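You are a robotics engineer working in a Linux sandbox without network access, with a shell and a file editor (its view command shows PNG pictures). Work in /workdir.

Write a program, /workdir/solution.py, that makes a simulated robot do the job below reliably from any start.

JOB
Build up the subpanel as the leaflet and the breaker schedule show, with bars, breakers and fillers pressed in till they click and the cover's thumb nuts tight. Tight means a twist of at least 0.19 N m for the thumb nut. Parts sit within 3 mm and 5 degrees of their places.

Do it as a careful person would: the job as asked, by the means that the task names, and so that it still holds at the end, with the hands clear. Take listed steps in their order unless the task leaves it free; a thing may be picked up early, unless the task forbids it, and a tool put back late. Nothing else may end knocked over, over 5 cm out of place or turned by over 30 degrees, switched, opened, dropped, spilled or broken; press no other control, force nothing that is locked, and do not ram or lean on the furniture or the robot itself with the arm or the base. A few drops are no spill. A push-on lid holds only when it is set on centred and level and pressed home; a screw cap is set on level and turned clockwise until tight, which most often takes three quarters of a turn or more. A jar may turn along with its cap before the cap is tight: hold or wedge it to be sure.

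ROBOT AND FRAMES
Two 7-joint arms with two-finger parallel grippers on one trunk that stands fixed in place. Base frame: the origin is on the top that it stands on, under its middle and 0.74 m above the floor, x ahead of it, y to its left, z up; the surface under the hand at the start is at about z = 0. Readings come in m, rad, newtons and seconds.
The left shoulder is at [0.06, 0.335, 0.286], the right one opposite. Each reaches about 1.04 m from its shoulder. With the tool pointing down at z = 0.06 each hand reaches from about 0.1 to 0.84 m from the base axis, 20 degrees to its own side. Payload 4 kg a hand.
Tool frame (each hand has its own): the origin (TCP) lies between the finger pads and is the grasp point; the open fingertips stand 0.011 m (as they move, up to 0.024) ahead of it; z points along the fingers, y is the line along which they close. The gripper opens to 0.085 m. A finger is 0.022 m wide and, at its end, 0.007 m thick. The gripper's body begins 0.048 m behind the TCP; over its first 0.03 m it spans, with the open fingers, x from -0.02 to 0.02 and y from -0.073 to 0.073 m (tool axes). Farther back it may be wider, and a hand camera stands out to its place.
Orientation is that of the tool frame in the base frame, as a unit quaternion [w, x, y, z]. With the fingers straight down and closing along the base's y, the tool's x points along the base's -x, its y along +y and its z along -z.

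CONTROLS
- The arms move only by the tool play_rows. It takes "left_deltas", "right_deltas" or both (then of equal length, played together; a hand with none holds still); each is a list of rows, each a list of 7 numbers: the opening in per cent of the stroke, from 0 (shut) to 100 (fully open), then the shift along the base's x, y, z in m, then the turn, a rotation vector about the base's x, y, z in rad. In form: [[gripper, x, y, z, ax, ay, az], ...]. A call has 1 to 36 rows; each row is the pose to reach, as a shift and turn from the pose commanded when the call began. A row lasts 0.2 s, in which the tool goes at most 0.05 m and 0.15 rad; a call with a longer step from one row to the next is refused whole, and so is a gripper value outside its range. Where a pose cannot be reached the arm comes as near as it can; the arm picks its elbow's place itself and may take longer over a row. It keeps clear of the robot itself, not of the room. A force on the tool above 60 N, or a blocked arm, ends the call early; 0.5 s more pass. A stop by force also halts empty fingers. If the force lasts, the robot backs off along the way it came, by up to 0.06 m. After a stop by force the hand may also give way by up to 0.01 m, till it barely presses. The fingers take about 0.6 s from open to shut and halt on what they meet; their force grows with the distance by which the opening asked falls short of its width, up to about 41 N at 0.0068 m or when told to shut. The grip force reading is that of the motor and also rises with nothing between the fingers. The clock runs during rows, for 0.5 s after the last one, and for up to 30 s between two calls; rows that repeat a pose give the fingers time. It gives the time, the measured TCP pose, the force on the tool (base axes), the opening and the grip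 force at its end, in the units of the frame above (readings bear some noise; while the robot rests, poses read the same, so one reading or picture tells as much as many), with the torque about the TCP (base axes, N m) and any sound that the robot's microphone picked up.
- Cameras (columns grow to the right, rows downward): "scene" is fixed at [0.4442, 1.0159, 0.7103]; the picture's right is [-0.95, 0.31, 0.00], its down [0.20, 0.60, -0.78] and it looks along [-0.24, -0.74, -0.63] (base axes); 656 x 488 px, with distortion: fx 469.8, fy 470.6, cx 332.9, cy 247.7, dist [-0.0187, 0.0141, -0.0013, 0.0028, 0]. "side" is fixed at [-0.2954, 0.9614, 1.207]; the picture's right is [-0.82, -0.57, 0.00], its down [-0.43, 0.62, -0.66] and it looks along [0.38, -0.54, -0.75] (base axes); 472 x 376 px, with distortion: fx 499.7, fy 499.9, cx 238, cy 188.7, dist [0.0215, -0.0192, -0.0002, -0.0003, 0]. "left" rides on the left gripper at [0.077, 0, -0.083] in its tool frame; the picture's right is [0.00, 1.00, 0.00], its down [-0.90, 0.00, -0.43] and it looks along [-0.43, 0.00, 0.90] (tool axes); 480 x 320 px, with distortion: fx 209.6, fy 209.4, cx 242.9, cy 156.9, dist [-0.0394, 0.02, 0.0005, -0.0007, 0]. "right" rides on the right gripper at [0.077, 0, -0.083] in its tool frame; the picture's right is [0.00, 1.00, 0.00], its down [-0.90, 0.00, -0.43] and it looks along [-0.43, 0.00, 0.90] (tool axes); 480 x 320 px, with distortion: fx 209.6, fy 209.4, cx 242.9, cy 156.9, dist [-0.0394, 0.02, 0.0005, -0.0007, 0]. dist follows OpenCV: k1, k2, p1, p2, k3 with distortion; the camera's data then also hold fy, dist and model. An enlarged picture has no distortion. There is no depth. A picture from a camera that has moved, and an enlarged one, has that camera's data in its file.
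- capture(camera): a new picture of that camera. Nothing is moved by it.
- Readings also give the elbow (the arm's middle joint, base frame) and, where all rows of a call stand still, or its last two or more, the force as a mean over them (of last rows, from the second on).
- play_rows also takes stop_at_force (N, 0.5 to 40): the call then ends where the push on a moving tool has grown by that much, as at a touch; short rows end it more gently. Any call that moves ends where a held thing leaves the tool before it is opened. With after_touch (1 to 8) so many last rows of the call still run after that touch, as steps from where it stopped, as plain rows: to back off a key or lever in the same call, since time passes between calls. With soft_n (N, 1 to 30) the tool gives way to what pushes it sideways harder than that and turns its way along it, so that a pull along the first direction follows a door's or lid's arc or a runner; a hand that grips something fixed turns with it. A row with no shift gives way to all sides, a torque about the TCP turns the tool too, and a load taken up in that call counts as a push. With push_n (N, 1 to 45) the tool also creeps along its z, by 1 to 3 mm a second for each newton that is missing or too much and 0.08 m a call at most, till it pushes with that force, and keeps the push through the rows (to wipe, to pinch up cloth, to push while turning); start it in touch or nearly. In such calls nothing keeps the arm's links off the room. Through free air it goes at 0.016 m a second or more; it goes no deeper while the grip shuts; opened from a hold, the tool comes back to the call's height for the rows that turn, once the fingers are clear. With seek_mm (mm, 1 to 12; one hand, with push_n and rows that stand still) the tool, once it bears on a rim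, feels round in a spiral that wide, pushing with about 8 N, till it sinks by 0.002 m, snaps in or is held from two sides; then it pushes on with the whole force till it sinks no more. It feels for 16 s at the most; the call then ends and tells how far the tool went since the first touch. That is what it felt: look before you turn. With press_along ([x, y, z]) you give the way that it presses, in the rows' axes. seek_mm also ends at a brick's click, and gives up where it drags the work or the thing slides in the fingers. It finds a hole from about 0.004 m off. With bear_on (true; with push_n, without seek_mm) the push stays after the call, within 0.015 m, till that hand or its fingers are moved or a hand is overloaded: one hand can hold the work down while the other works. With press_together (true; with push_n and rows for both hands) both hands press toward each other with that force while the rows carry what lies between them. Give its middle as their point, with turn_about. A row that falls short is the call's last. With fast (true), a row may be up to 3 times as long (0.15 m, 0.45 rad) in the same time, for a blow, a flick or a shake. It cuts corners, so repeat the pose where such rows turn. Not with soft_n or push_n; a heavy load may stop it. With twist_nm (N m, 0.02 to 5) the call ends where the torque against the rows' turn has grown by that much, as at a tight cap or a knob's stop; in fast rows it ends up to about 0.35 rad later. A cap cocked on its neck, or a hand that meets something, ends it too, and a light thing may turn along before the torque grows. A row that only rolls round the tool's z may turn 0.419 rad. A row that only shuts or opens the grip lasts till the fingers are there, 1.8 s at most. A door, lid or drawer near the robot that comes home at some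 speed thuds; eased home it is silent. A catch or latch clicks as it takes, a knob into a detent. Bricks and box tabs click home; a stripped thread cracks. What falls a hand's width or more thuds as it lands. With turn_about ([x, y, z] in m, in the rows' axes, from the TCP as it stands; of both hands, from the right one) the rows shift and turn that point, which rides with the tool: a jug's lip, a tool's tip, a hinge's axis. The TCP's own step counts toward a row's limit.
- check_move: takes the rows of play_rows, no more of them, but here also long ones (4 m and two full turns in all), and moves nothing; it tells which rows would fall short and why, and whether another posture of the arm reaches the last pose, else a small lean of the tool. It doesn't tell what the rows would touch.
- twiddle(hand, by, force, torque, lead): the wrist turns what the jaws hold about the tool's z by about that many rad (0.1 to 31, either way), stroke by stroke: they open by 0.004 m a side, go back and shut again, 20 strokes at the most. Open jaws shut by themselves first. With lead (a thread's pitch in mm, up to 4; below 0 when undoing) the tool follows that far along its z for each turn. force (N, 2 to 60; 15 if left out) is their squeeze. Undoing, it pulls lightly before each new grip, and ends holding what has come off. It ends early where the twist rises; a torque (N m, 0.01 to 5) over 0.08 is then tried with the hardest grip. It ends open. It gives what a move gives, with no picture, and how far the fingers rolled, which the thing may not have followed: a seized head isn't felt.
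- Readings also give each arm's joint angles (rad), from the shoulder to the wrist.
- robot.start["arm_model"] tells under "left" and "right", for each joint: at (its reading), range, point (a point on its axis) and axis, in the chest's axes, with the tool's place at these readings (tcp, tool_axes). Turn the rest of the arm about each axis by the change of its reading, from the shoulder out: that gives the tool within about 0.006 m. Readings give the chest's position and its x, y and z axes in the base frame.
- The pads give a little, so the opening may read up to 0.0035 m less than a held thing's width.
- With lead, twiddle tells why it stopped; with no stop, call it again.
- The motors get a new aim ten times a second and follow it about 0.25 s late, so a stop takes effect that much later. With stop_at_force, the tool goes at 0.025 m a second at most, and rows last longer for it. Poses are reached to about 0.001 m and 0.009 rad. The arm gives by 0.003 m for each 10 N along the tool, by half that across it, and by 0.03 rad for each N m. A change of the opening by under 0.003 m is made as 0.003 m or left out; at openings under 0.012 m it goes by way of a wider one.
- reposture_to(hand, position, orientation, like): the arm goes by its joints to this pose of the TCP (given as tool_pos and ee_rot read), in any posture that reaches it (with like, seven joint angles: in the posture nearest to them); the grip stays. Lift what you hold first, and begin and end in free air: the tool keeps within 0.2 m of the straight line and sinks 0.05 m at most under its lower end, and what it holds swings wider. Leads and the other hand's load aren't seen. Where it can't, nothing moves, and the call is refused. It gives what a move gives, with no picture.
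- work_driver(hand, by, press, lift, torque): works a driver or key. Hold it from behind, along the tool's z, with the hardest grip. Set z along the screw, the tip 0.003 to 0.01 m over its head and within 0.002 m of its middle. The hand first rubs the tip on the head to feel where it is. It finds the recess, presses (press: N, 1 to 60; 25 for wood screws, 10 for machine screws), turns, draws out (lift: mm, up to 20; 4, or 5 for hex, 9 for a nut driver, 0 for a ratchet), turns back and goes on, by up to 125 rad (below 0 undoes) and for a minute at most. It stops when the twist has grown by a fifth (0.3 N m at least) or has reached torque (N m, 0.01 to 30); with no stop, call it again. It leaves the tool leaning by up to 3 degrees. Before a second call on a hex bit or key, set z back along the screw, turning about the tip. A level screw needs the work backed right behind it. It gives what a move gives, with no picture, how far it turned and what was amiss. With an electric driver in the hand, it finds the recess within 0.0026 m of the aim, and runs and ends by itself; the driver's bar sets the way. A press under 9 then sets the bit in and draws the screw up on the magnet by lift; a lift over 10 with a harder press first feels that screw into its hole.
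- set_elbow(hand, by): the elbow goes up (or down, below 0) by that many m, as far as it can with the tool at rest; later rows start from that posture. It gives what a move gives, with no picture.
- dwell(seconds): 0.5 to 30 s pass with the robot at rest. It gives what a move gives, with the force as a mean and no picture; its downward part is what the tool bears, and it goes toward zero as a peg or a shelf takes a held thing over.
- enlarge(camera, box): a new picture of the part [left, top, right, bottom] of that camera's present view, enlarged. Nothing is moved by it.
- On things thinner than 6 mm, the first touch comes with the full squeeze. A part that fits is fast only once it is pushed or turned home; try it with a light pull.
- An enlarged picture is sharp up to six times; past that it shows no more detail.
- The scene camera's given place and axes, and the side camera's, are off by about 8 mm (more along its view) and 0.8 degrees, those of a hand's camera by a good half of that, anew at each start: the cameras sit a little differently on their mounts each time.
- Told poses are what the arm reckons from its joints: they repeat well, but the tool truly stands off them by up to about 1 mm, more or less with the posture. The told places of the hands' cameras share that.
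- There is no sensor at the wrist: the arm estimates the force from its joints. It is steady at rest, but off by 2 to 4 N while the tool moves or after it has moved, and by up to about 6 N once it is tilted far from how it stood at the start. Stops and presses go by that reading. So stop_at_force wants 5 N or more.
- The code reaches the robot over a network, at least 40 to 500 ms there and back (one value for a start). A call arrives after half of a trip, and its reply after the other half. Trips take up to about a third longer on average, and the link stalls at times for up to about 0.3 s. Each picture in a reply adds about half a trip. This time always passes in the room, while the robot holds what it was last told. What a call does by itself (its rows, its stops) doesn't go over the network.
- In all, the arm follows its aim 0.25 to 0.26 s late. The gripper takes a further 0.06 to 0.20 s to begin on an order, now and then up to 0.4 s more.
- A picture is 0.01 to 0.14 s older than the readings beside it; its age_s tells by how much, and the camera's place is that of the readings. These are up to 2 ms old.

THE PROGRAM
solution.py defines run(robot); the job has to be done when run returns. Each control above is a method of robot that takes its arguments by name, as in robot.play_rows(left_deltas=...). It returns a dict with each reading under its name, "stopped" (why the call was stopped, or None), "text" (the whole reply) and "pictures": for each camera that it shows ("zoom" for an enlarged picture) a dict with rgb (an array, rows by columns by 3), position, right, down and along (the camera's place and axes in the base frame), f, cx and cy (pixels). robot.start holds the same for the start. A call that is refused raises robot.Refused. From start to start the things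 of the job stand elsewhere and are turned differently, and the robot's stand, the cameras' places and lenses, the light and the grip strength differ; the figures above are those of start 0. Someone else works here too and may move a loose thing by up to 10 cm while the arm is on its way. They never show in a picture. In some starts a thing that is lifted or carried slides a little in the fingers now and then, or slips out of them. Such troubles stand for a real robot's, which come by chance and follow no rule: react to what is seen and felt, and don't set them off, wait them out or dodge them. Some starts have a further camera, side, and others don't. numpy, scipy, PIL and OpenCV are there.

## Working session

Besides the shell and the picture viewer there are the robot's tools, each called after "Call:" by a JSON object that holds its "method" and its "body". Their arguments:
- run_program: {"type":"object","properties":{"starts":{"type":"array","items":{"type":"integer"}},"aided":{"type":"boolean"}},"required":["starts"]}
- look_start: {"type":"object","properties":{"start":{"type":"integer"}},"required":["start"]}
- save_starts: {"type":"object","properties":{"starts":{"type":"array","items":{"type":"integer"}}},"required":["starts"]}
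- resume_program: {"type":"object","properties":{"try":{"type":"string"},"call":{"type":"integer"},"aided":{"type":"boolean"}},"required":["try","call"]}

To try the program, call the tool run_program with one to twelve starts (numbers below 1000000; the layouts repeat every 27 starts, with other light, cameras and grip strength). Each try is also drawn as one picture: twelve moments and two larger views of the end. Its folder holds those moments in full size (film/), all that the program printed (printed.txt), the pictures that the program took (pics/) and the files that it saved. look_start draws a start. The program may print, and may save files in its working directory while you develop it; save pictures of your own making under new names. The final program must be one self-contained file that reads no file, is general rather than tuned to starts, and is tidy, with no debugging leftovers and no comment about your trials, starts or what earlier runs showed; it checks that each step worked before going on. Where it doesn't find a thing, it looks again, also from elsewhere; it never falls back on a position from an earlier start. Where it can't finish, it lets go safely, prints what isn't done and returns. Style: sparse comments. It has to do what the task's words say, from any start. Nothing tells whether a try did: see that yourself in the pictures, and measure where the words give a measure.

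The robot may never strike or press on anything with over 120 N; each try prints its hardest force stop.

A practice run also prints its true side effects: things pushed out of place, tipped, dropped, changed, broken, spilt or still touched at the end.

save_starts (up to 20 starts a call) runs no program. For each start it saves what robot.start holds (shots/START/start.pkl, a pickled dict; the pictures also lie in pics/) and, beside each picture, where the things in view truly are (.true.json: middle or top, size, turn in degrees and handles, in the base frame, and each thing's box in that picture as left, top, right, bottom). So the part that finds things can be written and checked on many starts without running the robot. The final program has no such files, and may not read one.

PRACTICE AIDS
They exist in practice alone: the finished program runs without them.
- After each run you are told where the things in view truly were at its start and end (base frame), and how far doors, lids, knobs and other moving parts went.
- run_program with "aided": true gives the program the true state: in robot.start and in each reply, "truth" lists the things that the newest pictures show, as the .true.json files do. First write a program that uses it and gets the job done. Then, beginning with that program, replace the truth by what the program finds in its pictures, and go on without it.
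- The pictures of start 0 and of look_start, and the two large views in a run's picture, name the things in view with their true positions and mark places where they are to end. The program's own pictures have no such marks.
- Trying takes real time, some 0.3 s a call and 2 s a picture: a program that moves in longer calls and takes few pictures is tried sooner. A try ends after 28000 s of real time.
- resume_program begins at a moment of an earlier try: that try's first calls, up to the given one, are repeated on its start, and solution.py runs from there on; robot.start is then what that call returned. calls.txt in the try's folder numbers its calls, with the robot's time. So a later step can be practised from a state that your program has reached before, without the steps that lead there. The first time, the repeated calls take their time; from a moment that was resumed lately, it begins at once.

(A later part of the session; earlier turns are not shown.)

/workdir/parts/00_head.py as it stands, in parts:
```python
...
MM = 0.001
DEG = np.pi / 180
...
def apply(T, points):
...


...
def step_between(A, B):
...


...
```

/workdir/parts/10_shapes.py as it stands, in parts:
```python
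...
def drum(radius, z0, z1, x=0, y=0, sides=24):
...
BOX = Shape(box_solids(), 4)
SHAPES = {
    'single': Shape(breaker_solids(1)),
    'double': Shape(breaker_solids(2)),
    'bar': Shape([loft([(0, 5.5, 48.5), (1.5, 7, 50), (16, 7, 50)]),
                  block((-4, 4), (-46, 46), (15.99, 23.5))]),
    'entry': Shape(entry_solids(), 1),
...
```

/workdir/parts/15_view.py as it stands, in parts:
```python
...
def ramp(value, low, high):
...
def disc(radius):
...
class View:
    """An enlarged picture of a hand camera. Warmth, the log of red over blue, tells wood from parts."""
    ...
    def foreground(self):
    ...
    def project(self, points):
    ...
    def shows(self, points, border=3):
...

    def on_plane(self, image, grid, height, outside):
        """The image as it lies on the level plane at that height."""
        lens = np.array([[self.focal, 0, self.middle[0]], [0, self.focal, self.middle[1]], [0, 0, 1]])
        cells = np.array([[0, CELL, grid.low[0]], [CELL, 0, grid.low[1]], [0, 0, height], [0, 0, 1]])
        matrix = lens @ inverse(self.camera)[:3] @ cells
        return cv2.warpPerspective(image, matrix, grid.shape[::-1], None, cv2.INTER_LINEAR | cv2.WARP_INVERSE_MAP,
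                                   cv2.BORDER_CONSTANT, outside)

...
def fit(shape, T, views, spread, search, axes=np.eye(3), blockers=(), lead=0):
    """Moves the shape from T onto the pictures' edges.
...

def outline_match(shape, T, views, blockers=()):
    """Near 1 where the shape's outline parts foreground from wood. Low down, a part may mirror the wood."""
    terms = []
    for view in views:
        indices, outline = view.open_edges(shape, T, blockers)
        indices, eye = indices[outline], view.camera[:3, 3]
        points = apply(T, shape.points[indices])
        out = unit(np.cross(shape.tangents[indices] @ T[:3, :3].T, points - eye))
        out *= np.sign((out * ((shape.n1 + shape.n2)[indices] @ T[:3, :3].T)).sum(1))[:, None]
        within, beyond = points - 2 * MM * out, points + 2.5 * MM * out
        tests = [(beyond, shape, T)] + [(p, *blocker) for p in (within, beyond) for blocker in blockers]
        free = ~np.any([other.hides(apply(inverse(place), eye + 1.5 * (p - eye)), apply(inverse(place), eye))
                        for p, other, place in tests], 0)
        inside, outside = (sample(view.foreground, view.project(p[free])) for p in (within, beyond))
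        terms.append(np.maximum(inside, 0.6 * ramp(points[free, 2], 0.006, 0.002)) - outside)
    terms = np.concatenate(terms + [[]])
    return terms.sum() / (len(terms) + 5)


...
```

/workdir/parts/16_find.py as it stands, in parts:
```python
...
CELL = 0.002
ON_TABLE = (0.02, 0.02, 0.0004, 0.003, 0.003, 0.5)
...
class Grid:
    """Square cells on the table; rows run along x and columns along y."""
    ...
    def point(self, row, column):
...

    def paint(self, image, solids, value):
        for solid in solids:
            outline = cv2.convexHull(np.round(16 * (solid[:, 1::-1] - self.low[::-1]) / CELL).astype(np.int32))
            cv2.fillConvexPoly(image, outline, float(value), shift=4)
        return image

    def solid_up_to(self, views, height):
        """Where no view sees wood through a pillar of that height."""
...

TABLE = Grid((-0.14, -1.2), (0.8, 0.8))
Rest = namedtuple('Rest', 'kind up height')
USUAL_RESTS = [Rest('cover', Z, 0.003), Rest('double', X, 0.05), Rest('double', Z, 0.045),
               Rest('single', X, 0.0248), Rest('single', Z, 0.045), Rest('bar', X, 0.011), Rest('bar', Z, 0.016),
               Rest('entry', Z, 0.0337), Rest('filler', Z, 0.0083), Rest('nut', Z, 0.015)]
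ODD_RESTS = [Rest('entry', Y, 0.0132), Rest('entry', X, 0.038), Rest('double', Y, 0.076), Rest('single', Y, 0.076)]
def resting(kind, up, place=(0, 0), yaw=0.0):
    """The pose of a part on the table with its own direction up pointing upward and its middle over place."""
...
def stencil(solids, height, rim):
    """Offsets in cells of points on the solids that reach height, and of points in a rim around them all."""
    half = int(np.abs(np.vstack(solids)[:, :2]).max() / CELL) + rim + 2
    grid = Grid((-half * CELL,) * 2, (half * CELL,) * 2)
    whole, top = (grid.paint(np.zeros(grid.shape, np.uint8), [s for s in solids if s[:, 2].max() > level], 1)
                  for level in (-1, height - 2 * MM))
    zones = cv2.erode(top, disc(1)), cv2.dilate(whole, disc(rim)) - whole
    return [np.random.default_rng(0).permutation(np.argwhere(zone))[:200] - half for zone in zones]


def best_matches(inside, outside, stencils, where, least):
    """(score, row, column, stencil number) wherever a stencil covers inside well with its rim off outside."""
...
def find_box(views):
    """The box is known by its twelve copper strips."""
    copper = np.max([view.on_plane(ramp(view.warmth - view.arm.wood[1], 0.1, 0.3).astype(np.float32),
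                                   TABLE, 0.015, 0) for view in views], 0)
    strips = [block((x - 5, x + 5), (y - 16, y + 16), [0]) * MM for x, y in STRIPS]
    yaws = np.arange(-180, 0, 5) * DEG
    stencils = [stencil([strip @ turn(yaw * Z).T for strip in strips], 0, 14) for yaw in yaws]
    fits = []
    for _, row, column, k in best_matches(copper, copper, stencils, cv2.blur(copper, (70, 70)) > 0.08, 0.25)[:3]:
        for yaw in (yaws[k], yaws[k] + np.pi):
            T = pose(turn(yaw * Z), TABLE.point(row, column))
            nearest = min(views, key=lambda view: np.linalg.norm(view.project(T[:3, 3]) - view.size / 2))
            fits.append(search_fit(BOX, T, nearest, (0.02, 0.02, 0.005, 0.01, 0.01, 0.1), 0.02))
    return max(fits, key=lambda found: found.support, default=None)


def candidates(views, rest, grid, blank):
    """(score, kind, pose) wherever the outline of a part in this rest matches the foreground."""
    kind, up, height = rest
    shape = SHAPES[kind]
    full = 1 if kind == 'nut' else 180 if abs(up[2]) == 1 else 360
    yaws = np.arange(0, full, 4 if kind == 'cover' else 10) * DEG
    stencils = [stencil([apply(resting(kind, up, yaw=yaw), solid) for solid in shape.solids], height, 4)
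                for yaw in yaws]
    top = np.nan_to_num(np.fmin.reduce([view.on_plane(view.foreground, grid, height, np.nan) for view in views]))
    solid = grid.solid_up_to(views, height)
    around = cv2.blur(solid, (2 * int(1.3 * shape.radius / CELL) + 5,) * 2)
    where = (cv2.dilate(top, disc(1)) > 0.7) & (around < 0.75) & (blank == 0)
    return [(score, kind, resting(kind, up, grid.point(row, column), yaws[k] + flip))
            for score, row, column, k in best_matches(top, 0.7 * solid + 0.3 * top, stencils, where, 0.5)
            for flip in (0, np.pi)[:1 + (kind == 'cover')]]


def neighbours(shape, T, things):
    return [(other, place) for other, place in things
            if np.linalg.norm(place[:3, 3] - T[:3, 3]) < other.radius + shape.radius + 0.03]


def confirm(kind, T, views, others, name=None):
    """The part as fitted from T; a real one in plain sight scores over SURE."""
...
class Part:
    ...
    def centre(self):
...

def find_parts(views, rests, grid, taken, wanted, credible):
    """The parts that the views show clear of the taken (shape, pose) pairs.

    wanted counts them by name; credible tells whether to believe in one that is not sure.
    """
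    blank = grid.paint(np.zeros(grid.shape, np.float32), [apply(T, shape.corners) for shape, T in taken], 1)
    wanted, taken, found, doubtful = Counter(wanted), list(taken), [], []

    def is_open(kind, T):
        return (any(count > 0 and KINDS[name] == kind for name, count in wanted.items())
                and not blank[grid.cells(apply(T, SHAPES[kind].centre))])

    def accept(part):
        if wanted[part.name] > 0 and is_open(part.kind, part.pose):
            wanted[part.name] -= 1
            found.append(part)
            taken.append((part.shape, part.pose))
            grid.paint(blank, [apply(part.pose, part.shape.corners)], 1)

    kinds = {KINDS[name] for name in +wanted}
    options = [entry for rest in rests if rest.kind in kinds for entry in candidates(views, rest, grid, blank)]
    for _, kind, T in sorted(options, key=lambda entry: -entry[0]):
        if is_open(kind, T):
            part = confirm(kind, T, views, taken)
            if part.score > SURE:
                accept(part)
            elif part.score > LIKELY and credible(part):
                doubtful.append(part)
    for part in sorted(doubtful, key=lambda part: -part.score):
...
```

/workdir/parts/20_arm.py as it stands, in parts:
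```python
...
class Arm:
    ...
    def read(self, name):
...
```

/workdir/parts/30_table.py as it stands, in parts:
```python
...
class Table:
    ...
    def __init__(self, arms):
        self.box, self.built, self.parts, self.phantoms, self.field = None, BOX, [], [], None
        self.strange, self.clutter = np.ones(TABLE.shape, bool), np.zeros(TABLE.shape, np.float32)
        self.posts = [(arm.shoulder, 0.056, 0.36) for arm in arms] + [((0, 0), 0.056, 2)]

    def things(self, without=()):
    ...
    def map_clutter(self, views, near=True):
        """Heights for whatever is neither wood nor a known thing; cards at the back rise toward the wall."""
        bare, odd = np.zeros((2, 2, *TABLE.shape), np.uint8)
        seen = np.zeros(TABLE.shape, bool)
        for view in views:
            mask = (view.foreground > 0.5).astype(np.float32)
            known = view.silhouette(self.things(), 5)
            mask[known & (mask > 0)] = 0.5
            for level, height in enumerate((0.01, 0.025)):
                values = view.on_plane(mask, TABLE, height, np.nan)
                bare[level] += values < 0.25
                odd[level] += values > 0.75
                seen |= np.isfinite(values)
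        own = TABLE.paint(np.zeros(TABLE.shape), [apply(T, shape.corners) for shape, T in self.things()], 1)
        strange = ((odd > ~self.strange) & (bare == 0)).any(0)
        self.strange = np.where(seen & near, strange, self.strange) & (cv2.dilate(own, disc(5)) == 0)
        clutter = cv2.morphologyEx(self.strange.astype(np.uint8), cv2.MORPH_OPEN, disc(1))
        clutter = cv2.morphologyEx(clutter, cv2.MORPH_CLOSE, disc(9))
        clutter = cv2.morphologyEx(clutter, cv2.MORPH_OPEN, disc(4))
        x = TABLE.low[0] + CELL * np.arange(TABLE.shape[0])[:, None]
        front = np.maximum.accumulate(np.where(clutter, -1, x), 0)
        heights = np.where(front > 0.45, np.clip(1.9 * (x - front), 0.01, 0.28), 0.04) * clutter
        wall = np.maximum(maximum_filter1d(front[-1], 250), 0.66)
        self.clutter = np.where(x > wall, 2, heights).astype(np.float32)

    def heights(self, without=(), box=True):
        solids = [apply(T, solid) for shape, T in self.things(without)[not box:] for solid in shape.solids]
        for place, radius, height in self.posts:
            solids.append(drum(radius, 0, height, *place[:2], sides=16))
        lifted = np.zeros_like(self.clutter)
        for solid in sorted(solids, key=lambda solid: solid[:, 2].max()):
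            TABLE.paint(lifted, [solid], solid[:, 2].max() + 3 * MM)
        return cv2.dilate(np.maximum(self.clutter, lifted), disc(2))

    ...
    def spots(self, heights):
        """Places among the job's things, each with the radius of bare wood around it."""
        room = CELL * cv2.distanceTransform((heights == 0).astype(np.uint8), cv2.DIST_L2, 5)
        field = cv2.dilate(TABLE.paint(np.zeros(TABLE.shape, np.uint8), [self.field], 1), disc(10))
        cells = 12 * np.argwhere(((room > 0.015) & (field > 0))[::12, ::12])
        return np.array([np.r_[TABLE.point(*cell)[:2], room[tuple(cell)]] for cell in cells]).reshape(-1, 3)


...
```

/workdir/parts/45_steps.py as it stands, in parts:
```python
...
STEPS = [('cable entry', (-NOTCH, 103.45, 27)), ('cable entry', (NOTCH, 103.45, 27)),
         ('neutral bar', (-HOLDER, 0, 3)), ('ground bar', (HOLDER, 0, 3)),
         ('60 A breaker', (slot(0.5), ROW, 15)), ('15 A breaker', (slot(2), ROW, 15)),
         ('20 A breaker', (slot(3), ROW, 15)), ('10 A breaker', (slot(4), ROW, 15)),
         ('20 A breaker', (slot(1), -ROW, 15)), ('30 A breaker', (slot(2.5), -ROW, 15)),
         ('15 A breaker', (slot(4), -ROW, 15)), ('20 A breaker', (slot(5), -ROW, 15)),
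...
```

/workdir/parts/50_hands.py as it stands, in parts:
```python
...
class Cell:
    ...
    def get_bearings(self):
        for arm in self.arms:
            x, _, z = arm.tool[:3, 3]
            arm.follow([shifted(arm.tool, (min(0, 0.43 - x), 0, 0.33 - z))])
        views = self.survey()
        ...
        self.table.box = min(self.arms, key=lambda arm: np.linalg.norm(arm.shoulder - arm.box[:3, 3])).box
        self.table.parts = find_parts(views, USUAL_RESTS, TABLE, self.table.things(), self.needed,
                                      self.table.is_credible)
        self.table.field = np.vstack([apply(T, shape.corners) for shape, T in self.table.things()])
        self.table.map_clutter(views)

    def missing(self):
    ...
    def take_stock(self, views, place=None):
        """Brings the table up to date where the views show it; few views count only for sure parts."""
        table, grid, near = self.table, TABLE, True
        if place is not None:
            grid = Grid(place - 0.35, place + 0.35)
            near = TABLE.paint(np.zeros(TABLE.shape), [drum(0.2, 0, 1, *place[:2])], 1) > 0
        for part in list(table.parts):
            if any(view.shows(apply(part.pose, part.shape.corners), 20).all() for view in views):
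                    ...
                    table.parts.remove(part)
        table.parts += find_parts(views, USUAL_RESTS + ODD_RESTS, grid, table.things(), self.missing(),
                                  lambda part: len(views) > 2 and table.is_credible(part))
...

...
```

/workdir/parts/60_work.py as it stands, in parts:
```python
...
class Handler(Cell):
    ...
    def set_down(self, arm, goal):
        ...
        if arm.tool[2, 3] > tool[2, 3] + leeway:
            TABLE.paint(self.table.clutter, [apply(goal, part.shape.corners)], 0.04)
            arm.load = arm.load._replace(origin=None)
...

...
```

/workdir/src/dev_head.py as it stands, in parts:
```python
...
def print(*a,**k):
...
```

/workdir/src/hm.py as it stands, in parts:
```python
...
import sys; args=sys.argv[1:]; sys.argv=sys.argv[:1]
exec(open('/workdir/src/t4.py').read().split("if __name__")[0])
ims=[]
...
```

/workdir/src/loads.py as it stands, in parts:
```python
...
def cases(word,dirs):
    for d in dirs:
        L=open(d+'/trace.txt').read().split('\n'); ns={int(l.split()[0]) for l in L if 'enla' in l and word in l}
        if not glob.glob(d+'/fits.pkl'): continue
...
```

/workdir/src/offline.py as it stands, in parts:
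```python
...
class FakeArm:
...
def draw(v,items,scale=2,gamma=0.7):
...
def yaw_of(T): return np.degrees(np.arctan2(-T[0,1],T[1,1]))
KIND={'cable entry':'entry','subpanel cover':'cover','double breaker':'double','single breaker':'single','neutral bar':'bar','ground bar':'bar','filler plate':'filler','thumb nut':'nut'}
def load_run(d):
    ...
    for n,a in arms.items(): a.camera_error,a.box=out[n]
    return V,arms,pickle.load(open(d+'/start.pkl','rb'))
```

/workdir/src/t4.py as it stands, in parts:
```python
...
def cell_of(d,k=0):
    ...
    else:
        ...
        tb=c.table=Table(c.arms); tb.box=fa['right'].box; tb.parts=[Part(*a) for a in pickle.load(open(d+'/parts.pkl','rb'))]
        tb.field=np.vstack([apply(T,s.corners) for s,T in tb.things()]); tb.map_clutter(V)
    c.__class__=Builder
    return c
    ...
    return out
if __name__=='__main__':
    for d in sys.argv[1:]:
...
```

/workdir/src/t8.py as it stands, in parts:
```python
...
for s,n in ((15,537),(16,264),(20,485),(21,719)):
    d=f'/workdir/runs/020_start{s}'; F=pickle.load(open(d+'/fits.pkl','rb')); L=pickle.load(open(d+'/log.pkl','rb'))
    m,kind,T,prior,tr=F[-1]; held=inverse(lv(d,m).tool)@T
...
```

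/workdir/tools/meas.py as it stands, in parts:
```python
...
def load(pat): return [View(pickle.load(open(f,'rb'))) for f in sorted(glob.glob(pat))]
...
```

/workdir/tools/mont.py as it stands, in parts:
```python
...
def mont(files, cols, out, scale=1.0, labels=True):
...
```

View /workdir/v/a.png

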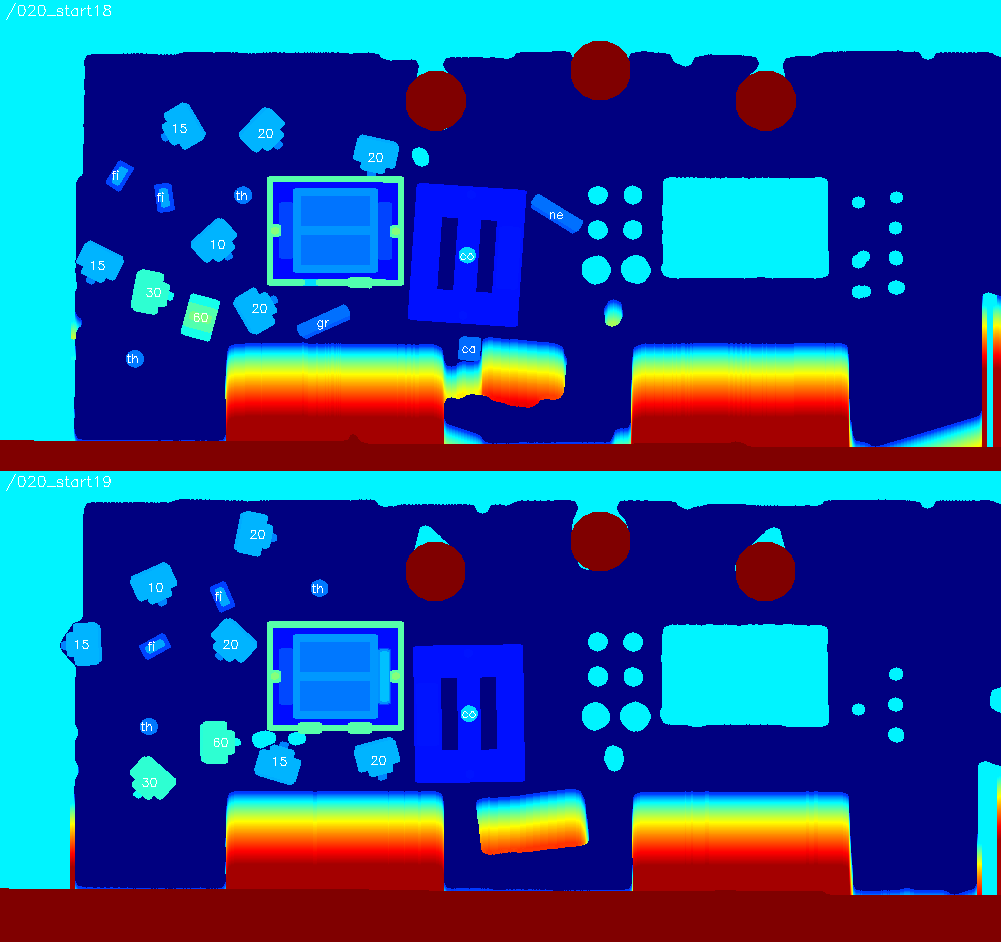

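```bash
cd /workdir && cat > src/surv.py <<'EOF'
import sys; _a=sys.argv; sys.argv=sys.argv[:1]
exec(open('/workdir/src/t4.py').read().split("if __name__")[0]); sys.argv=_a
def survey_of(d):
    """views, box, truth things"""
    if os.path.exists(d+'/state_0.pkl'):
        c=cell_of(d); arms={a.name:a for a in c.arms}; fa={n:FakeArm(n) for n in arms}; V=[]
        for n in arms: fa[n].camera_error,fa[n].wood=arms[n].camera_error,arms[n].wood
        for l in open(d+'/trace.txt'):
            if 'enla' in l and 'look<survey<get_bearings' in l:
                p=pickle.load(open(f'{d}/views/{l.split()[0]}.pkl','rb')); a=fa[p['hand']]; a.tool,a.opening=p['tool'],p['opening']; v=View(p,a); v.rgb=p['rgb']; v.n=p['call']; V.append(v)
        tr=[]
        for x in pickle.load(open(d+'/log.pkl','rb')):
            if isinstance(x[2],dict) and x[2].get('truth') and x[2]['n']<=V[-1].n:
                t=x[2]['truth']; t=t['things'] if isinstance(t,dict) else t
                tr+=[q for q in t if q['name'] in KIND and all(np.linalg.norm(np.subtract(q['centre'],o['centre']))>0.005 for o in tr)]
        return V,c.table.box,tr
    V,fa,st=load_run(d); return V,fa['right'].box,[]
def show(V,places,items=(),n=6):
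    ims=[]
    for p in places:
        k=0
        for v in V:
            if v.shows(np.array([p]),10).all() and k<n:
                u=v.project(np.array(p)).astype(int); im=draw(v,items,2); fg=cv2.cvtColor(cv2.resize((v.foreground*255).astype(np.uint8),None,fx=2,fy=2),cv2.COLOR_GRAY2BGR); k+=1
                ims.append(np.vstack([cv2.getRectSubPix(q,(260,200),(float(2*u[0]),float(2*u[1]))) for q in (im,fg)]))
    mont(ims,6,'/workdir/v/a.png',1)
EOF
cat > src/t10.py <<'EOF'
exec(open('/workdir/src/surv.py').read())
V,box,tr=survey_of('runs/020_start18'); show(V,[(0.173,-0.36,0.017),(0.556,-0.262,0.01)]); a=cv2.imread('v/a.png')
V,box,tr=survey_of('runs/020_start19'); show(V,[(0.393,-0.641,0.007)]); b=cv2.imread('v/a.png'); mont([a,b],1,'v/a.png',1)
EOF
python3 src/t10.py
```

```text
(no output)
```

View /workdir/v/a.png

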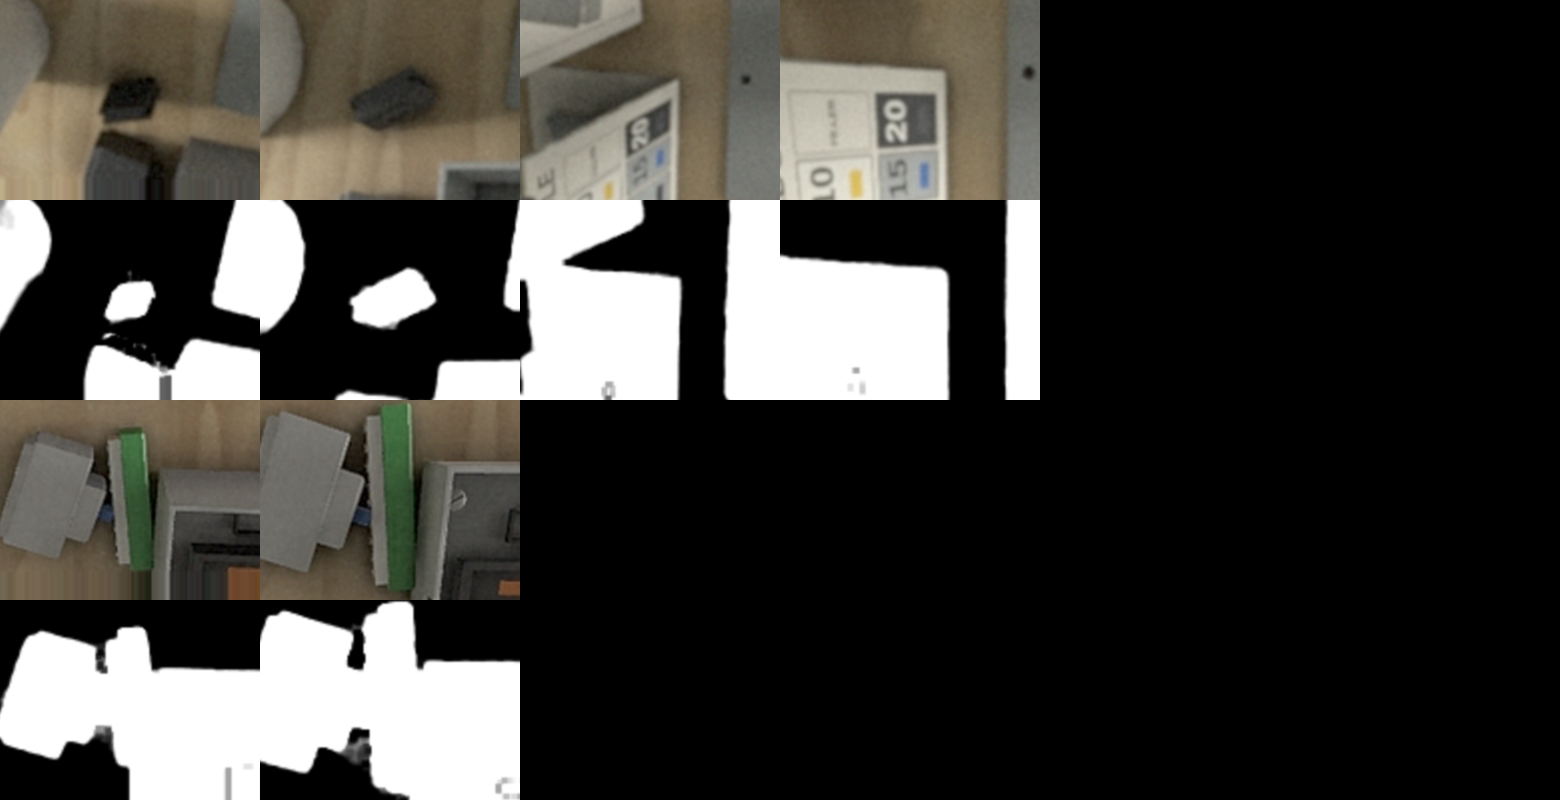

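```bash
cd /workdir && cat > src/t10.py <<'EOF'
exec(open('/workdir/src/surv.py').read())
for d,p,rests in (('runs/020_start18',(0.173,-0.36,0.017),[r for r in USUAL_RESTS if r.kind=='entry']),('runs/020_start19',(0.393,-0.641,0.007),[r for r in USUAL_RESTS if r.kind=='bar'])):
    V,box,tr=survey_of(d); print([ (t['name'],t['centre'],t['yaw']) for t in tr if np.linalg.norm(np.subtract(t['centre'],p))<0.03])
    c=cell_of(d); print([(q.name,q.centre.round(3),round(q.score,2)) for q in c.table.parts if q.kind==rests[0].kind])
    for r in rests:
        for s,kind,T in candidates(V,r,TABLE,np.zeros(TABLE.shape)):
            if np.linalg.norm(apply(T,SHAPES[kind].centre)-p)<0.03:
                q=confirm(kind,T,V,[(BOX,box)]); near=[v for v in V if v.shows(apply(T,q.shape.corners)).mean()>0.5]
                print(round(s,2),apply(T,SHAPES[kind].centre)*1000,round(yaw_of(T)),'->',q.centre*1000,round(yaw_of(q.pose)),round(q.score,2),[(v.n,round(fit(q.shape,q.pose,[v],ON_TABLE,0.003).support,2),round(outline_match(q.shape,q.pose,[v]),2)) for v in near])
EOF
python3 src/t10.py; sed -n '154,166p' runs/020_start18/trace.txt | cut -c1-600
```

```text
[('cable entry', [0.173, -0.36, 0.017], 24.0)]
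[('cable entry', array([ 0.12, -0.07,  0.02]), np.float64(1.45))]
0.71 [ 174.   -358.     16.85] 20 -> [ 174.13 -359.68   16.59] 22 1.09 [(28, np.float64(0.51), np.float64(0.24)), (30, np.float64(0.6), np.float64(0.82))]
[('ground bar', [0.393, -0.641, 0.007], 7.0)]
[('neutral bar', array([ 0.1 , -0.16,  0.01]), np.float64(1.83))]
0.5 [ 394. -638.    7.] 0 -> [ 392.46 -640.84    7.03] 7 0.9 [(43, np.float64(0.54), np.float64(0.21)), (45, np.float64(0.65), np.float64(0.4))]
    PRINT Trouble with the cable entry: there is no way to take the cable entry
142 305s play r travel<look<look_around p[ 500.9 -260.7  330.7] F[0. 0. 1.] w84.8 
143 0s enla r look<look_around<install 
144 310s play r travel<look<look_around p[ 499.6 -262.8  329.7] F[-0. -0.  2.] w84.8 
145 0s enla r look<look_around<install 
    stock missing {} [('30', array([ 445., -894.,   25.]), np.float64(1.42)), ('60', array([ 494., -800.,   35.]), np.float64(1.38)), ('co', array([ 369., -267.,   16.]), np.float64(1.65)), ('10', array([ 348., -766.,   12.]), np.float64(1.44)), ('20', array([ 476., -683.,   12.]), np.float64(1.41)), ('th', array([ 577., -931.,    8.]), np.float64(1.45)), ('fi', array([ 254., -872.,   11.]), np.float64(1.52)), ('15', array([  391., -1006.,    12.]), np.float64(1.48)), ('15', array([ 116., -842.,   12.]), np.float64(1.48)), ('20', array([ 174., -451.,   12.]), np.float64(1.4)), ('th', array([ 2
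    choose there is no way to take the cable entry
    PRINT Trouble with the cable entry: there is no way to take the cable entry
146 319s play r travel<look<look_around p[ 499.8 -260.8  329.8] F[-1.  0. -0.] w84.8 
147 0s enla r look<look_around<install 
148 325s play r travel<look<look_around p[ 500.5 -263.3  330.7] F[-1.  1.  0.] w84.8 
149 0s enla r look<look_around<install 
    stock missing {} [('30', array([ 445., -894.,   25.]), np.float64(1.42)), ('60', array([ 494., -800.,   35.]), np.float64(1.38)), ('co', array([ 369., -267.,   16.]), np.float64(1.65)), ('10', array([ 348., -766.,   12.]), np.float64(1.44)), ('20', array([ 476., -683.,   12.]), np.float64(1.41)), ('th', array([ 577., -931.,    8.]), np.float64(1.45)), ('fi', array([ 254., -872.,   11.]), np.float64(1.52)), ('15', array([  391., -1006.,    12.]), np.float64(1.48)), ('15', array([ 116., -842.,   12.]), np.float64(1.48)), ('20', array([ 174., -451.,   12.]), np.float64(1.4)), ('th', array([ 2
```

```bash
cd /workdir && cat > src/t10.py <<'EOF'
exec(open('/workdir/src/surv.py').read())
d='runs/020_start18'; V,box,tr=survey_of(d); c=cell_of(d)
for a in c.arms: print(a.name,step_between(np.eye(4),a.camera_error)*np.repeat([1000,57.3],3),a.box[:3,3]*1000)
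print([t for t in pickle.load(open(d+'/start.pkl','rb'))['truth'] if 'box' in t['name'] or 'panel' in t['name']][:2])
for p in c.table.parts:
    t=min(tr,key=lambda t:np.linalg.norm(t['centre']-p.centre)); near=[v for v in V if v.shows(apply(p.pose,p.shape.corners)).mean()>0.5]
    print(p.name[:6],((t['centre']-p.centre)*1000).round(),round(p.score,2),[(v.n,*((apply(fit(p.shape,p.pose,[v],ON_TABLE,0.003).pose,p.shape.centre)-t['centre'])[:2]*1000).round().astype(int).tolist()) for v in near])
T=resting('entry',Z,(0.173,-0.36),24*DEG)
v=[v for v in V if v.n==28][0]; im=draw(v,[(SHAPES['entry'],T),(BOX,box)]+[(p.shape,p.pose) for p in c.table.parts],2); cv2.imwrite('v/a.png',im)
EOF
python3 src/t10.py
```

```text
left [-2.41 -3.15 -0.93  0.33 -0.01 -0.04] [ 318.91 -529.48    0.1 ]
right [ 3.04 -0.84 -3.14 -0.15 -0.19  0.63] [ 320.6  -530.01   -0.84]
[{'name': 'subpanel cover', 'centre': [0.368, -0.267, 0.016], 'size': [0.265, 0.21, 0.031], 'yaw': 176.0, 'tilt': 0, 'foot_top_z': [0.0, 0.031]}]
30 A b [ 0. -0. -0.] 1.42 [(41, 0, 0), (43, 0, 0)]
60 A b [-0. -1.  1.] 1.38 [(43, 0, 1)]
cover [-1. -0.  0.] 1.65 [(28, 1, -1), (47, 2, 1), (49, 1, 0)]
cable  [1. 1. 0.] 1.45 [(5, -1, 0), (28, -2, -1)]
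10 A b [ 0. -0. -0.] 1.44 [(32, 0, 0), (43, 0, 0)]
20 A b [-1.  1. -0.] 1.41 [(43, 1, -1), (45, 1, -1)]
thumb  [0. 0. 0.] 1.45 [(41, -1, 0), (43, -1, 1)]
filler [-0.  0.  1.] 1.52 [(34, 0, 1), (36, 1, 0), (41, 1, 0), (43, 0, 0)]
15 A b [ 0. -0. -0.] 1.48 [(41, 0, 0)]
15 A b [-0. -1. -0.] 1.48 [(34, 0, 1), (36, 0, 1)]
20 A b [-2. -0. -0.] 1.4 [(30, 3, 0), (32, 2, 0), (45, 2, 1)]
thumb  [ 99. -51.   4.] 1.35 [(32, -100, 51), (34, -99, 52), (43, -98, 52), (45, -99, 51)]
20 A b [-1. -1. -0.] 1.32 [(32, 1, 1), (34, 1, 1)]
filler [-1. -1.  1.] 1.31 [(34, 1, 2), (36, 1, 0), (41, 1, 1)]
ground [-0. -0.  0.] 1.22 [(45, 1, 0)]
neutra [-0.  0.  0.] 1.19 [(5, -1, -1), (22, -2, 0), (28, 1, -1), (49, 1, 0)]
```

View /workdir/v/a.png

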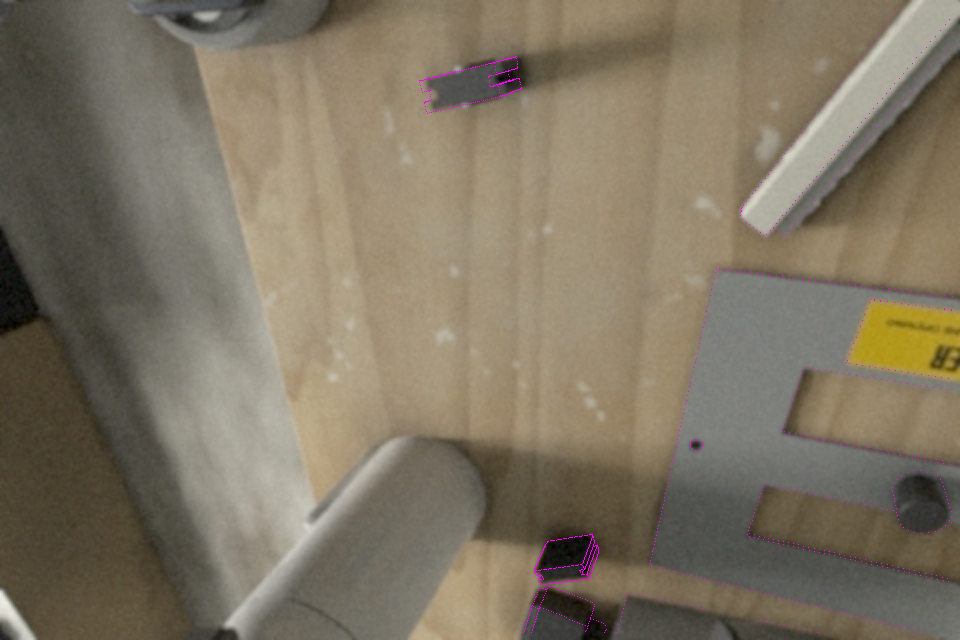

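```bash
cd /workdir && python3 - <<'EOF'
s=open('parts/15_view.py').read()
s=s.replace("""        within, beyond = points - 2 * MM * out, points + 2.5 * MM * out
""","""        inset = np.maximum(2 * MM, INSET * np.linalg.norm(points - eye, axis=1, keepdims=True) / view.focal)
        within, beyond = points - inset * out, points + 2.5 * MM * out
""")
s=s.replace("def outline_match","INSET = 3\ndef outline_match")
open('parts/15_view.py','w').write(s)
s=open('parts/16_find.py').read()
s=s.replace("""    solid = grid.solid_up_to(views, height)
""","""    unknown = 1 - cv2.dilate(blank, disc(3))
    solid = grid.solid_up_to(views, height) * unknown
""")
s=s.replace("best_matches(top, 0.7 * solid + 0.3 * top, stencils","best_matches(top, 0.7 * solid + 0.3 * top * unknown, stencils")
open('parts/16_find.py','w').write(s)
EOF
cat > src/t11.py <<'EOF'
exec(open('/workdir/src/surv.py').read())
need=Counter(n for n,_ in STEPS)
for d in sys.argv[2:]:
    V,box,tr=survey_of(d); out=d.split('/')[-1]
    for INSET in eval(sys.argv[1]):
        t0=time.time(); P=find_parts(V,USUAL_RESTS,TABLE,[(BOX,box)],need,lambda p:True); t0=time.time()-t0
        bad=[(p.name,p.centre.round(2)) for p in P if tr and p.kind!='nut' and min(np.linalg.norm(t['centre']-p.centre) for t in tr)>0.005]
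        F=find_parts(V,USUAL_RESTS+ODD_RESTS,TABLE,[(BOX,box)]+[(p.shape,p.pose) for p in P],need,lambda p:True)
        print(out,INSET,'%.0fs'%t0,'miss',dict(need-Counter(p.name for p in P)),bad,'low',[(p.kind[:2],float(round(p.score,2))) for p in sorted(P,key=lambda p:p.score)[:3]],'false',[(p.kind[:2],float(round(p.score,2)),*(p.centre[:2]*100).round().astype(int).tolist()) for p in sorted(F,key=lambda p:-p.score)[:3]],flush=True)
EOF
python3 src/t11.py "(3,)" runs/011_start{0,3} runs/012_start{1,4,5,7,8,9,10,13} > /tmp/a.txt & python3 src/t11.py "(3,)" runs/019_* runs/020_* >/tmp/b.txt; wait; cat /tmp/a.txt /tmp/b.txt
```

```text
Still running in the background as job /tmp/bash_jobs.1000/50807958e25d (pid 5618).
```

```bash
cd /workdir; cat /tmp/a.txt /tmp/b.txt; ls /tmp/bash_jobs.1000/50807958e25d; cat /tmp/bash_jobs.1000/50807958e25d/stderr; ps aux | grep t11 | head -5
```

```text
011_start0 3 33s miss {} [] low [('ba', 1.32), ('si', 1.51), ('fi', 1.52)] false [('en', 1.39, 57, 74), ('en', 1.07, 24, 79), ('fi', 1.03, 57, 31)]
011_start3 3 65s miss {} [] low [('si', 1.29), ('si', 1.31), ('ba', 1.32)] false [('en', 1.21, 52, 57), ('fi', 1.09, 56, 1), ('fi', 1.07, 54, -14)]
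012_start1 3 40s miss {} [] low [('ba', 1.08), ('do', 1.28), ('si', 1.35)] false [('en', 1.03, 10, -23), ('fi', 1.02, 57, -27), ('fi', 1.01, 40, 60)]
012_start4 3 25s miss {} [] low [('ba', 1.25), ('do', 1.52), ('fi', 1.52)] false [('en', 1.03, 58, 47), ('fi', 1.0, 71, -74), ('fi', 0.97, 56, -35)]
012_start5 3 16s miss {} [] low [('ba', 1.56), ('ba', 1.58), ('si', 1.59)] false [('fi', 1.13, 58, -58), ('fi', 1.0, 74, 33), ('do', 0.99, 66, 3)]
019_start11 3 41s miss {} [] low [('ba', 1.34), ('ba', 1.51), ('si', 1.55)] false [('en', 1.28, 52, 47), ('en', 1.09, 52, 9), ('fi', 1.07, 57, -12)]
019_start12 3 15s miss {} [] low [('si', 1.38), ('si', 1.42), ('ba', 1.44)] false [('fi', 1.15, 58, -58), ('fi', 1.12, 57, 62), ('ba', 1.01, 74, 32)]
019_start2 3 34s miss {} [] low [('ba', 1.24), ('co', 1.38), ('en', 1.45)] false [('fi', 1.14, 57, 61), ('fi', 1.12, 58, -58), ('ba', 1.05, 56, 51)]
019_start6 3 61s miss {} [] low [('ba', 1.22), ('si', 1.29), ('en', 1.3)] false [('en', 1.1, 39, 48), ('fi', 1.05, 57, -67), ('ba', 1.04, 77, -74)]
020_start14 3 31s miss {} [] low [('ba', 1.24), ('si', 1.39), ('fi', 1.4)] false [('en', 1.23, 43, 14), ('fi', 1.16, 57, 75), ('ba', 1.12, 36, 79)]
pid
stderr
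stdout
waiter
agent     5754  0.0  0.0   4320  2688 ?        S    03:55   0:00 grep t11
```

```bash
cd /workdir; kill -- -$(cat /tmp/bash_jobs.1000/50807958e25d/pid); python3 - <<'EOF'
s=open('parts/15_view.py').read()
s=s.replace("INSET = 3\n","").replace("INSET * np","3 * np")
s=s.replace("def on_plane(self, image, grid, height, outside):","def on_plane(self, image, height, outside):")
s=s.replace("[[0, CELL, grid.low[0]], [CELL, 0, grid.low[1]]","[[0, CELL, TABLE.low[0]], [CELL, 0, TABLE.low[1]]").replace("matrix, grid.shape[::-1]","matrix, TABLE.shape[::-1]")
open('parts/15_view.py','w').write(s)

s=open('parts/16_find.py').read()
old=s[s.index("    def paint(self"):s.index("TABLE = Grid")]
s=s.replace(old,'''    def paint(self, solids, value=1, image=None):
        image = np.zeros(self.shape, np.uint8) if image is None else image
        for solid in solids:
            outline = cv2.convexHull(np.round(16 * (solid[:, 1::-1] - self.low[::-1]) / CELL).astype(np.int32))
            cv2.fillConvexPoly(image, outline, float(value), shift=4)
        return image


''')
s=s.replace('''    whole, top = (grid.paint(np.zeros(grid.shape, np.uint8), [s for s in solids if s[:, 2].max() > level], 1)
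                  for level in (-1, height - 2 * MM))
''','''    whole, top = (grid.paint(s for s in solids if s[:, 2].max() > level) for level in (-1, height - 2 * MM))
''')
s=s.replace('''    copper = np.max([view.on_plane(ramp(view.warmth - view.arm.wood[1], 0.1, 0.3).astype(np.float32),
                                   TABLE, 0.015, 0) for view in views], 0)
''','''    copper = np.max([view.on_plane(ramp(view.warmth - view.arm.wood[1], 0.1, 0.3).astype(np.float32), 0.015, 0)
                     for view in views], 0)
''')
old=s[s.index("def candidates("):s.index("def neighbours(")]
s=s.replace(old,'''def footprints(things):
    return TABLE.paint(apply(T, shape.corners) for shape, T in things)


def candidates(views, rest, area, known):
    """(score, kind, pose) wherever the outline of a part in this rest matches the foreground."""
    kind, up, height = rest
    shape = SHAPES[kind]
    full = 1 if kind == 'nut' else 180 if abs(up[2]) == 1 else 360
    yaws = np.arange(0, full, 4 if kind == 'cover' else 10) * DEG
    stencils = [stencil([apply(resting(kind, up, yaw=yaw), solid) for solid in shape.solids], height, 4)
                for yaw in yaws]
    top = np.nan_to_num(np.fmin.reduce([view.on_plane(view.foreground, height, np.nan) for view in views]))
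    solid = unknown = 1 - cv2.dilate(known, disc(3)).astype(np.float32)
    for view, z in itertools.product(views, np.linspace(0, height, int(height / 0.012) + 2)):
        solid = np.minimum(solid, view.on_plane(view.foreground, z, 1))
    around = cv2.blur(solid, (2 * int(1.3 * shape.radius / CELL) + 5,) * 2)
    where = (cv2.dilate(top, disc(1)) > 0.7) & (around < 0.75) & area & (known == 0)
    return [(score, kind, resting(kind, up, TABLE.point(row, column), yaws[k] + flip))
            for score, row, column, k in best_matches(top, 0.7 * solid + 0.3 * top * unknown, stencils, where, 0.5)
            for flip in (0, np.pi)[:1 + (kind == 'cover')]]


''')
s=s.replace("def find_parts(views, rests, grid, taken,","def find_parts(views, rests, area, taken,")
s=s.replace('"""The parts that the views show clear','"""The parts that the views show in the area, clear')
s=s.replace('''    blank = grid.paint(np.zeros(grid.shape, np.float32), [apply(T, shape.corners) for shape, T in taken], 1)
    wanted, taken, found, doubtful = Counter(wanted), list(taken), [], []
''','''    wanted, taken, known, found, doubtful = Counter(wanted), list(taken), footprints(taken), [], []
''')
s=s.replace("not blank[grid.cells(","not known[TABLE.cells(").replace("grid.paint(blank, [apply(part.pose, part.shape.corners)], 1)","TABLE.paint([apply(part.pose, part.shape.corners)], 1, known)")
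s=s.replace("candidates(views, rest, grid, blank)]","candidates(views, rest, area, known)]")
open('parts/16_find.py','w').write(s)

s=open('parts/30_table.py').read()
s=s.replace("view.on_plane(mask, TABLE, height","view.on_plane(mask, height")
s=s.replace("""        own = TABLE.paint(np.zeros(TABLE.shape), [apply(T, shape.corners) for shape, T in self.things()], 1)
""","")
s=s.replace("(cv2.dilate(own, disc(5)) == 0)","(cv2.dilate(footprints(self.things()), disc(5)) == 0)")
s=s.replace("TABLE.paint(lifted, [solid], solid[:, 2].max() + 3 * MM)","TABLE.paint([solid], solid[:, 2].max() + 3 * MM, lifted)")
s=s.replace("""        field = cv2.dilate(TABLE.paint(np.zeros(TABLE.shape, np.uint8), [self.field], 1), disc(10))
        cells = 12 * np.argwhere(((room > 0.015) & (field > 0))[::12, ::12])
""","""        cells = 12 * np.argwhere(((room > 0.015) & self.field)[::12, ::12])
""")
s=s.replace("""        self.box, self.built, self.parts, self.phantoms, self.field = None, BOX, [], [], None
        self.strange, self.clutter = np.ones(TABLE.shape, bool), np.zeros(TABLE.shape, np.float32)
""","""        self.box, self.built, self.parts, self.phantoms = None, BOX, [], []
        self.field = self.area = self.strange = np.ones(TABLE.shape, bool)
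        self.clutter = np.zeros(TABLE.shape, np.float32)
""")
s=s.replace('''    def heights(self''','''    def mark_out(self):
        """Parts are set down in the field, where the job's things lie, and looked for in the area around it."""
        hull = TABLE.paint([np.vstack([apply(T, shape.corners) for shape, T in self.things()])])
        beyond = CELL * cv2.distanceTransform(1 - hull, cv2.DIST_L2, 5)
        bulky = cv2.morphologyEx((self.clutter > 0).astype(np.uint8), cv2.MORPH_OPEN, np.ones((45, 45)))
        self.field, self.area = beyond < 0.02, (beyond < 0.35) & (cv2.erode(bulky, disc(4)) == 0)

    def heights(self''')
open('parts/30_table.py','w').write(s)

s=open('parts/50_hands.py').read()
s=s.replace("""        self.table.parts = find_parts(views, USUAL_RESTS, TABLE, self.table.things(), self.needed,
                                      self.table.is_credible)
        self.table.field = np.vstack([apply(T, shape.corners) for shape, T in self.table.things()])
        self.table.map_clutter(views)
""","""        self.table.parts = find_parts(views, USUAL_RESTS, self.table.area, self.table.things(), self.needed,
                                      self.table.is_credible)
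        self.table.map_clutter(views)
        self.table.mark_out()
""")
s=s.replace("""        table, grid, near = self.table, TABLE, True
        if place is not None:
            grid = Grid(place - 0.35, place + 0.35)
            near = TABLE.paint(np.zeros(TABLE.shape), [drum(0.2, 0, 1, *place[:2])], 1) > 0
""","""        table, near = self.table, place is None or TABLE.paint([drum(0.2, 0, 1, *place[:2])]) > 0
""")
s=s.replace("USUAL_RESTS + ODD_RESTS, grid, table","USUAL_RESTS + ODD_RESTS, table.area, table")
open('parts/50_hands.py','w').write(s)
s=open('parts/60_work.py').read()
s=s.replace("TABLE.paint(self.table.clutter, [apply(goal, part.shape.corners)], 0.04)","TABLE.paint([apply(goal, part.shape.corners)], 0.04, self.table.clutter)")
open('parts/60_work.py','w').write(s)
s=open('src/t4.py').read()
s=s.replace("tb.field=np.vstack([apply(T,s.corners) for s,T in tb.things()]); tb.map_clutter(V)","tb.map_clutter(V)").replace("    c.__class__=Builder","    if not hasattr(c.table,'area') or c.table.area.all(): c.table.mark_out()\n    c.table.phantoms=getattr(c.table,'phantoms',[]); c.__class__=Builder")
open('src/t4.py','w').write(s)
EOF
cat > src/t11.py <<'EOF'
exec(open('/workdir/src/surv.py').read())
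need=Counter(n for n,_ in STEPS)
for d in sys.argv[1:]:
    V,box,tr=survey_of(d); out=d.split('/')[-1]; tb=cell_of(d).table
    t0=time.time(); P=find_parts(V,USUAL_RESTS,True,[(BOX,box)],need,lambda p:True); t0=time.time()-t0
    bad=[(p.name,p.centre.round(2)) for p in P if tr and p.kind!='nut' and min(np.linalg.norm(t['centre']-p.centre) for t in tr)>0.005]
    t1=time.time(); F=find_parts(V,USUAL_RESTS+ODD_RESTS,tb.area,[(BOX,box)]+[(p.shape,p.pose) for p in P],Counter(['cable entry','filler']),lambda p:True)
    print(out,'%.0fs %.0fs'%(t0,time.time()-t1),'miss',dict(need-Counter(p.name for p in P)),bad,'low',[(p.kind[:2],float(round(p.score,2))) for p in sorted(P,key=lambda p:p.score)[:3]],'false',[(p.kind[:2],float(round(p.score,2)),*(p.centre[:2]*100).round().astype(int).tolist()) for p in sorted(F,key=lambda p:-p.score)[:3]],flush=True)
EOF
export OMP_NUM_THREADS=1 OPENBLAS_NUM_THREADS=1; timeout 560 python3 src/t11.py runs/011_start0 runs/012_start{7,8,9,10,13} runs/020_start{20,21} > /tmp/a.txt 2>&1 & timeout 560 python3 src/t11.py runs/020_start{14,15,16,17,18,19} >/tmp/b.txt 2>&1; wait; cat /tmp/a.txt /tmp/b.txt
```

```text
011_start0 22s 42s miss {} [] low [('ba', 1.32), ('si', 1.51), ('fi', 1.52)] false [('en', 1.07, 24, 79), ('fi', 1.03, 39, 79)]
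012_start7 34s 57s miss {} [] low [('ba', 1.17), ('ba', 1.4), ('si', 1.48)] false [('en', 1.2, 41, 64), ('fi', 0.97, 24, 79)]
012_start8 24s 52s miss {} [] low [('en', 1.45), ('si', 1.54), ('si', 1.57)] false [('fi', 1.08, 59, 12), ('en', 0.95, 40, 24)]
012_start9 66s 46s miss {} [] low [('ba', 1.19), ('si', 1.3), ('do', 1.34)] false [('en', 1.26, 21, -29), ('fi', 1.0, 61, 13)]
012_start10 18s 58s miss {} [] low [('si', 1.46), ('ba', 1.49), ('si', 1.56)] false [('fi', 1.17, 11, -46), ('en', 1.07, 11, -41)]
012_start13 9s 36s miss {} [] low [('ba', 1.42), ('fi', 1.53), ('do', 1.57)] false [('fi', 1.12, 24, 79), ('en', 0.99, 61, 58)]
020_start20 38s 36s miss {} [] low [('ba', 1.26), ('si', 1.31), ('do', 1.43)] false [('en', 1.23, 21, -33)]
020_start14 20s 36s miss {} [] low [('ba', 1.24), ('si', 1.39), ('fi', 1.4)] false [('en', 1.23, 43, 14), ('fi', 1.04, 24, 79)]
020_start15 36s 58s miss {} [] low [('ba', 1.25), ('si', 1.52), ('si', 1.55)] false [('en', 0.95, 21, -27), ('fi', 0.93, 64, 16)]
020_start16 22s 44s miss {} [] low [('en', 1.37), ('ba', 1.43), ('si', 1.48)] false [('en', 1.12, 43, -58), ('fi', 0.94, 21, -80)]
020_start17 13s 46s miss {} [] low [('si', 1.47), ('si', 1.49), ('si', 1.51)] false [('en', 1.01, 40, -11), ('fi', 0.93, 58, 43)]
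020_start18 35s 56s miss {} [] low [('ba', 1.16), ('ba', 1.2), ('en', 1.31)] false [('en', 0.97, 49, -58)]
020_start19 39s 47s miss {} [] low [('si', 1.28), ('ba', 1.39), ('en', 1.47)] false [('fi', 1.08, 38, -65), ('en', 1.0, 41, -66)]
```

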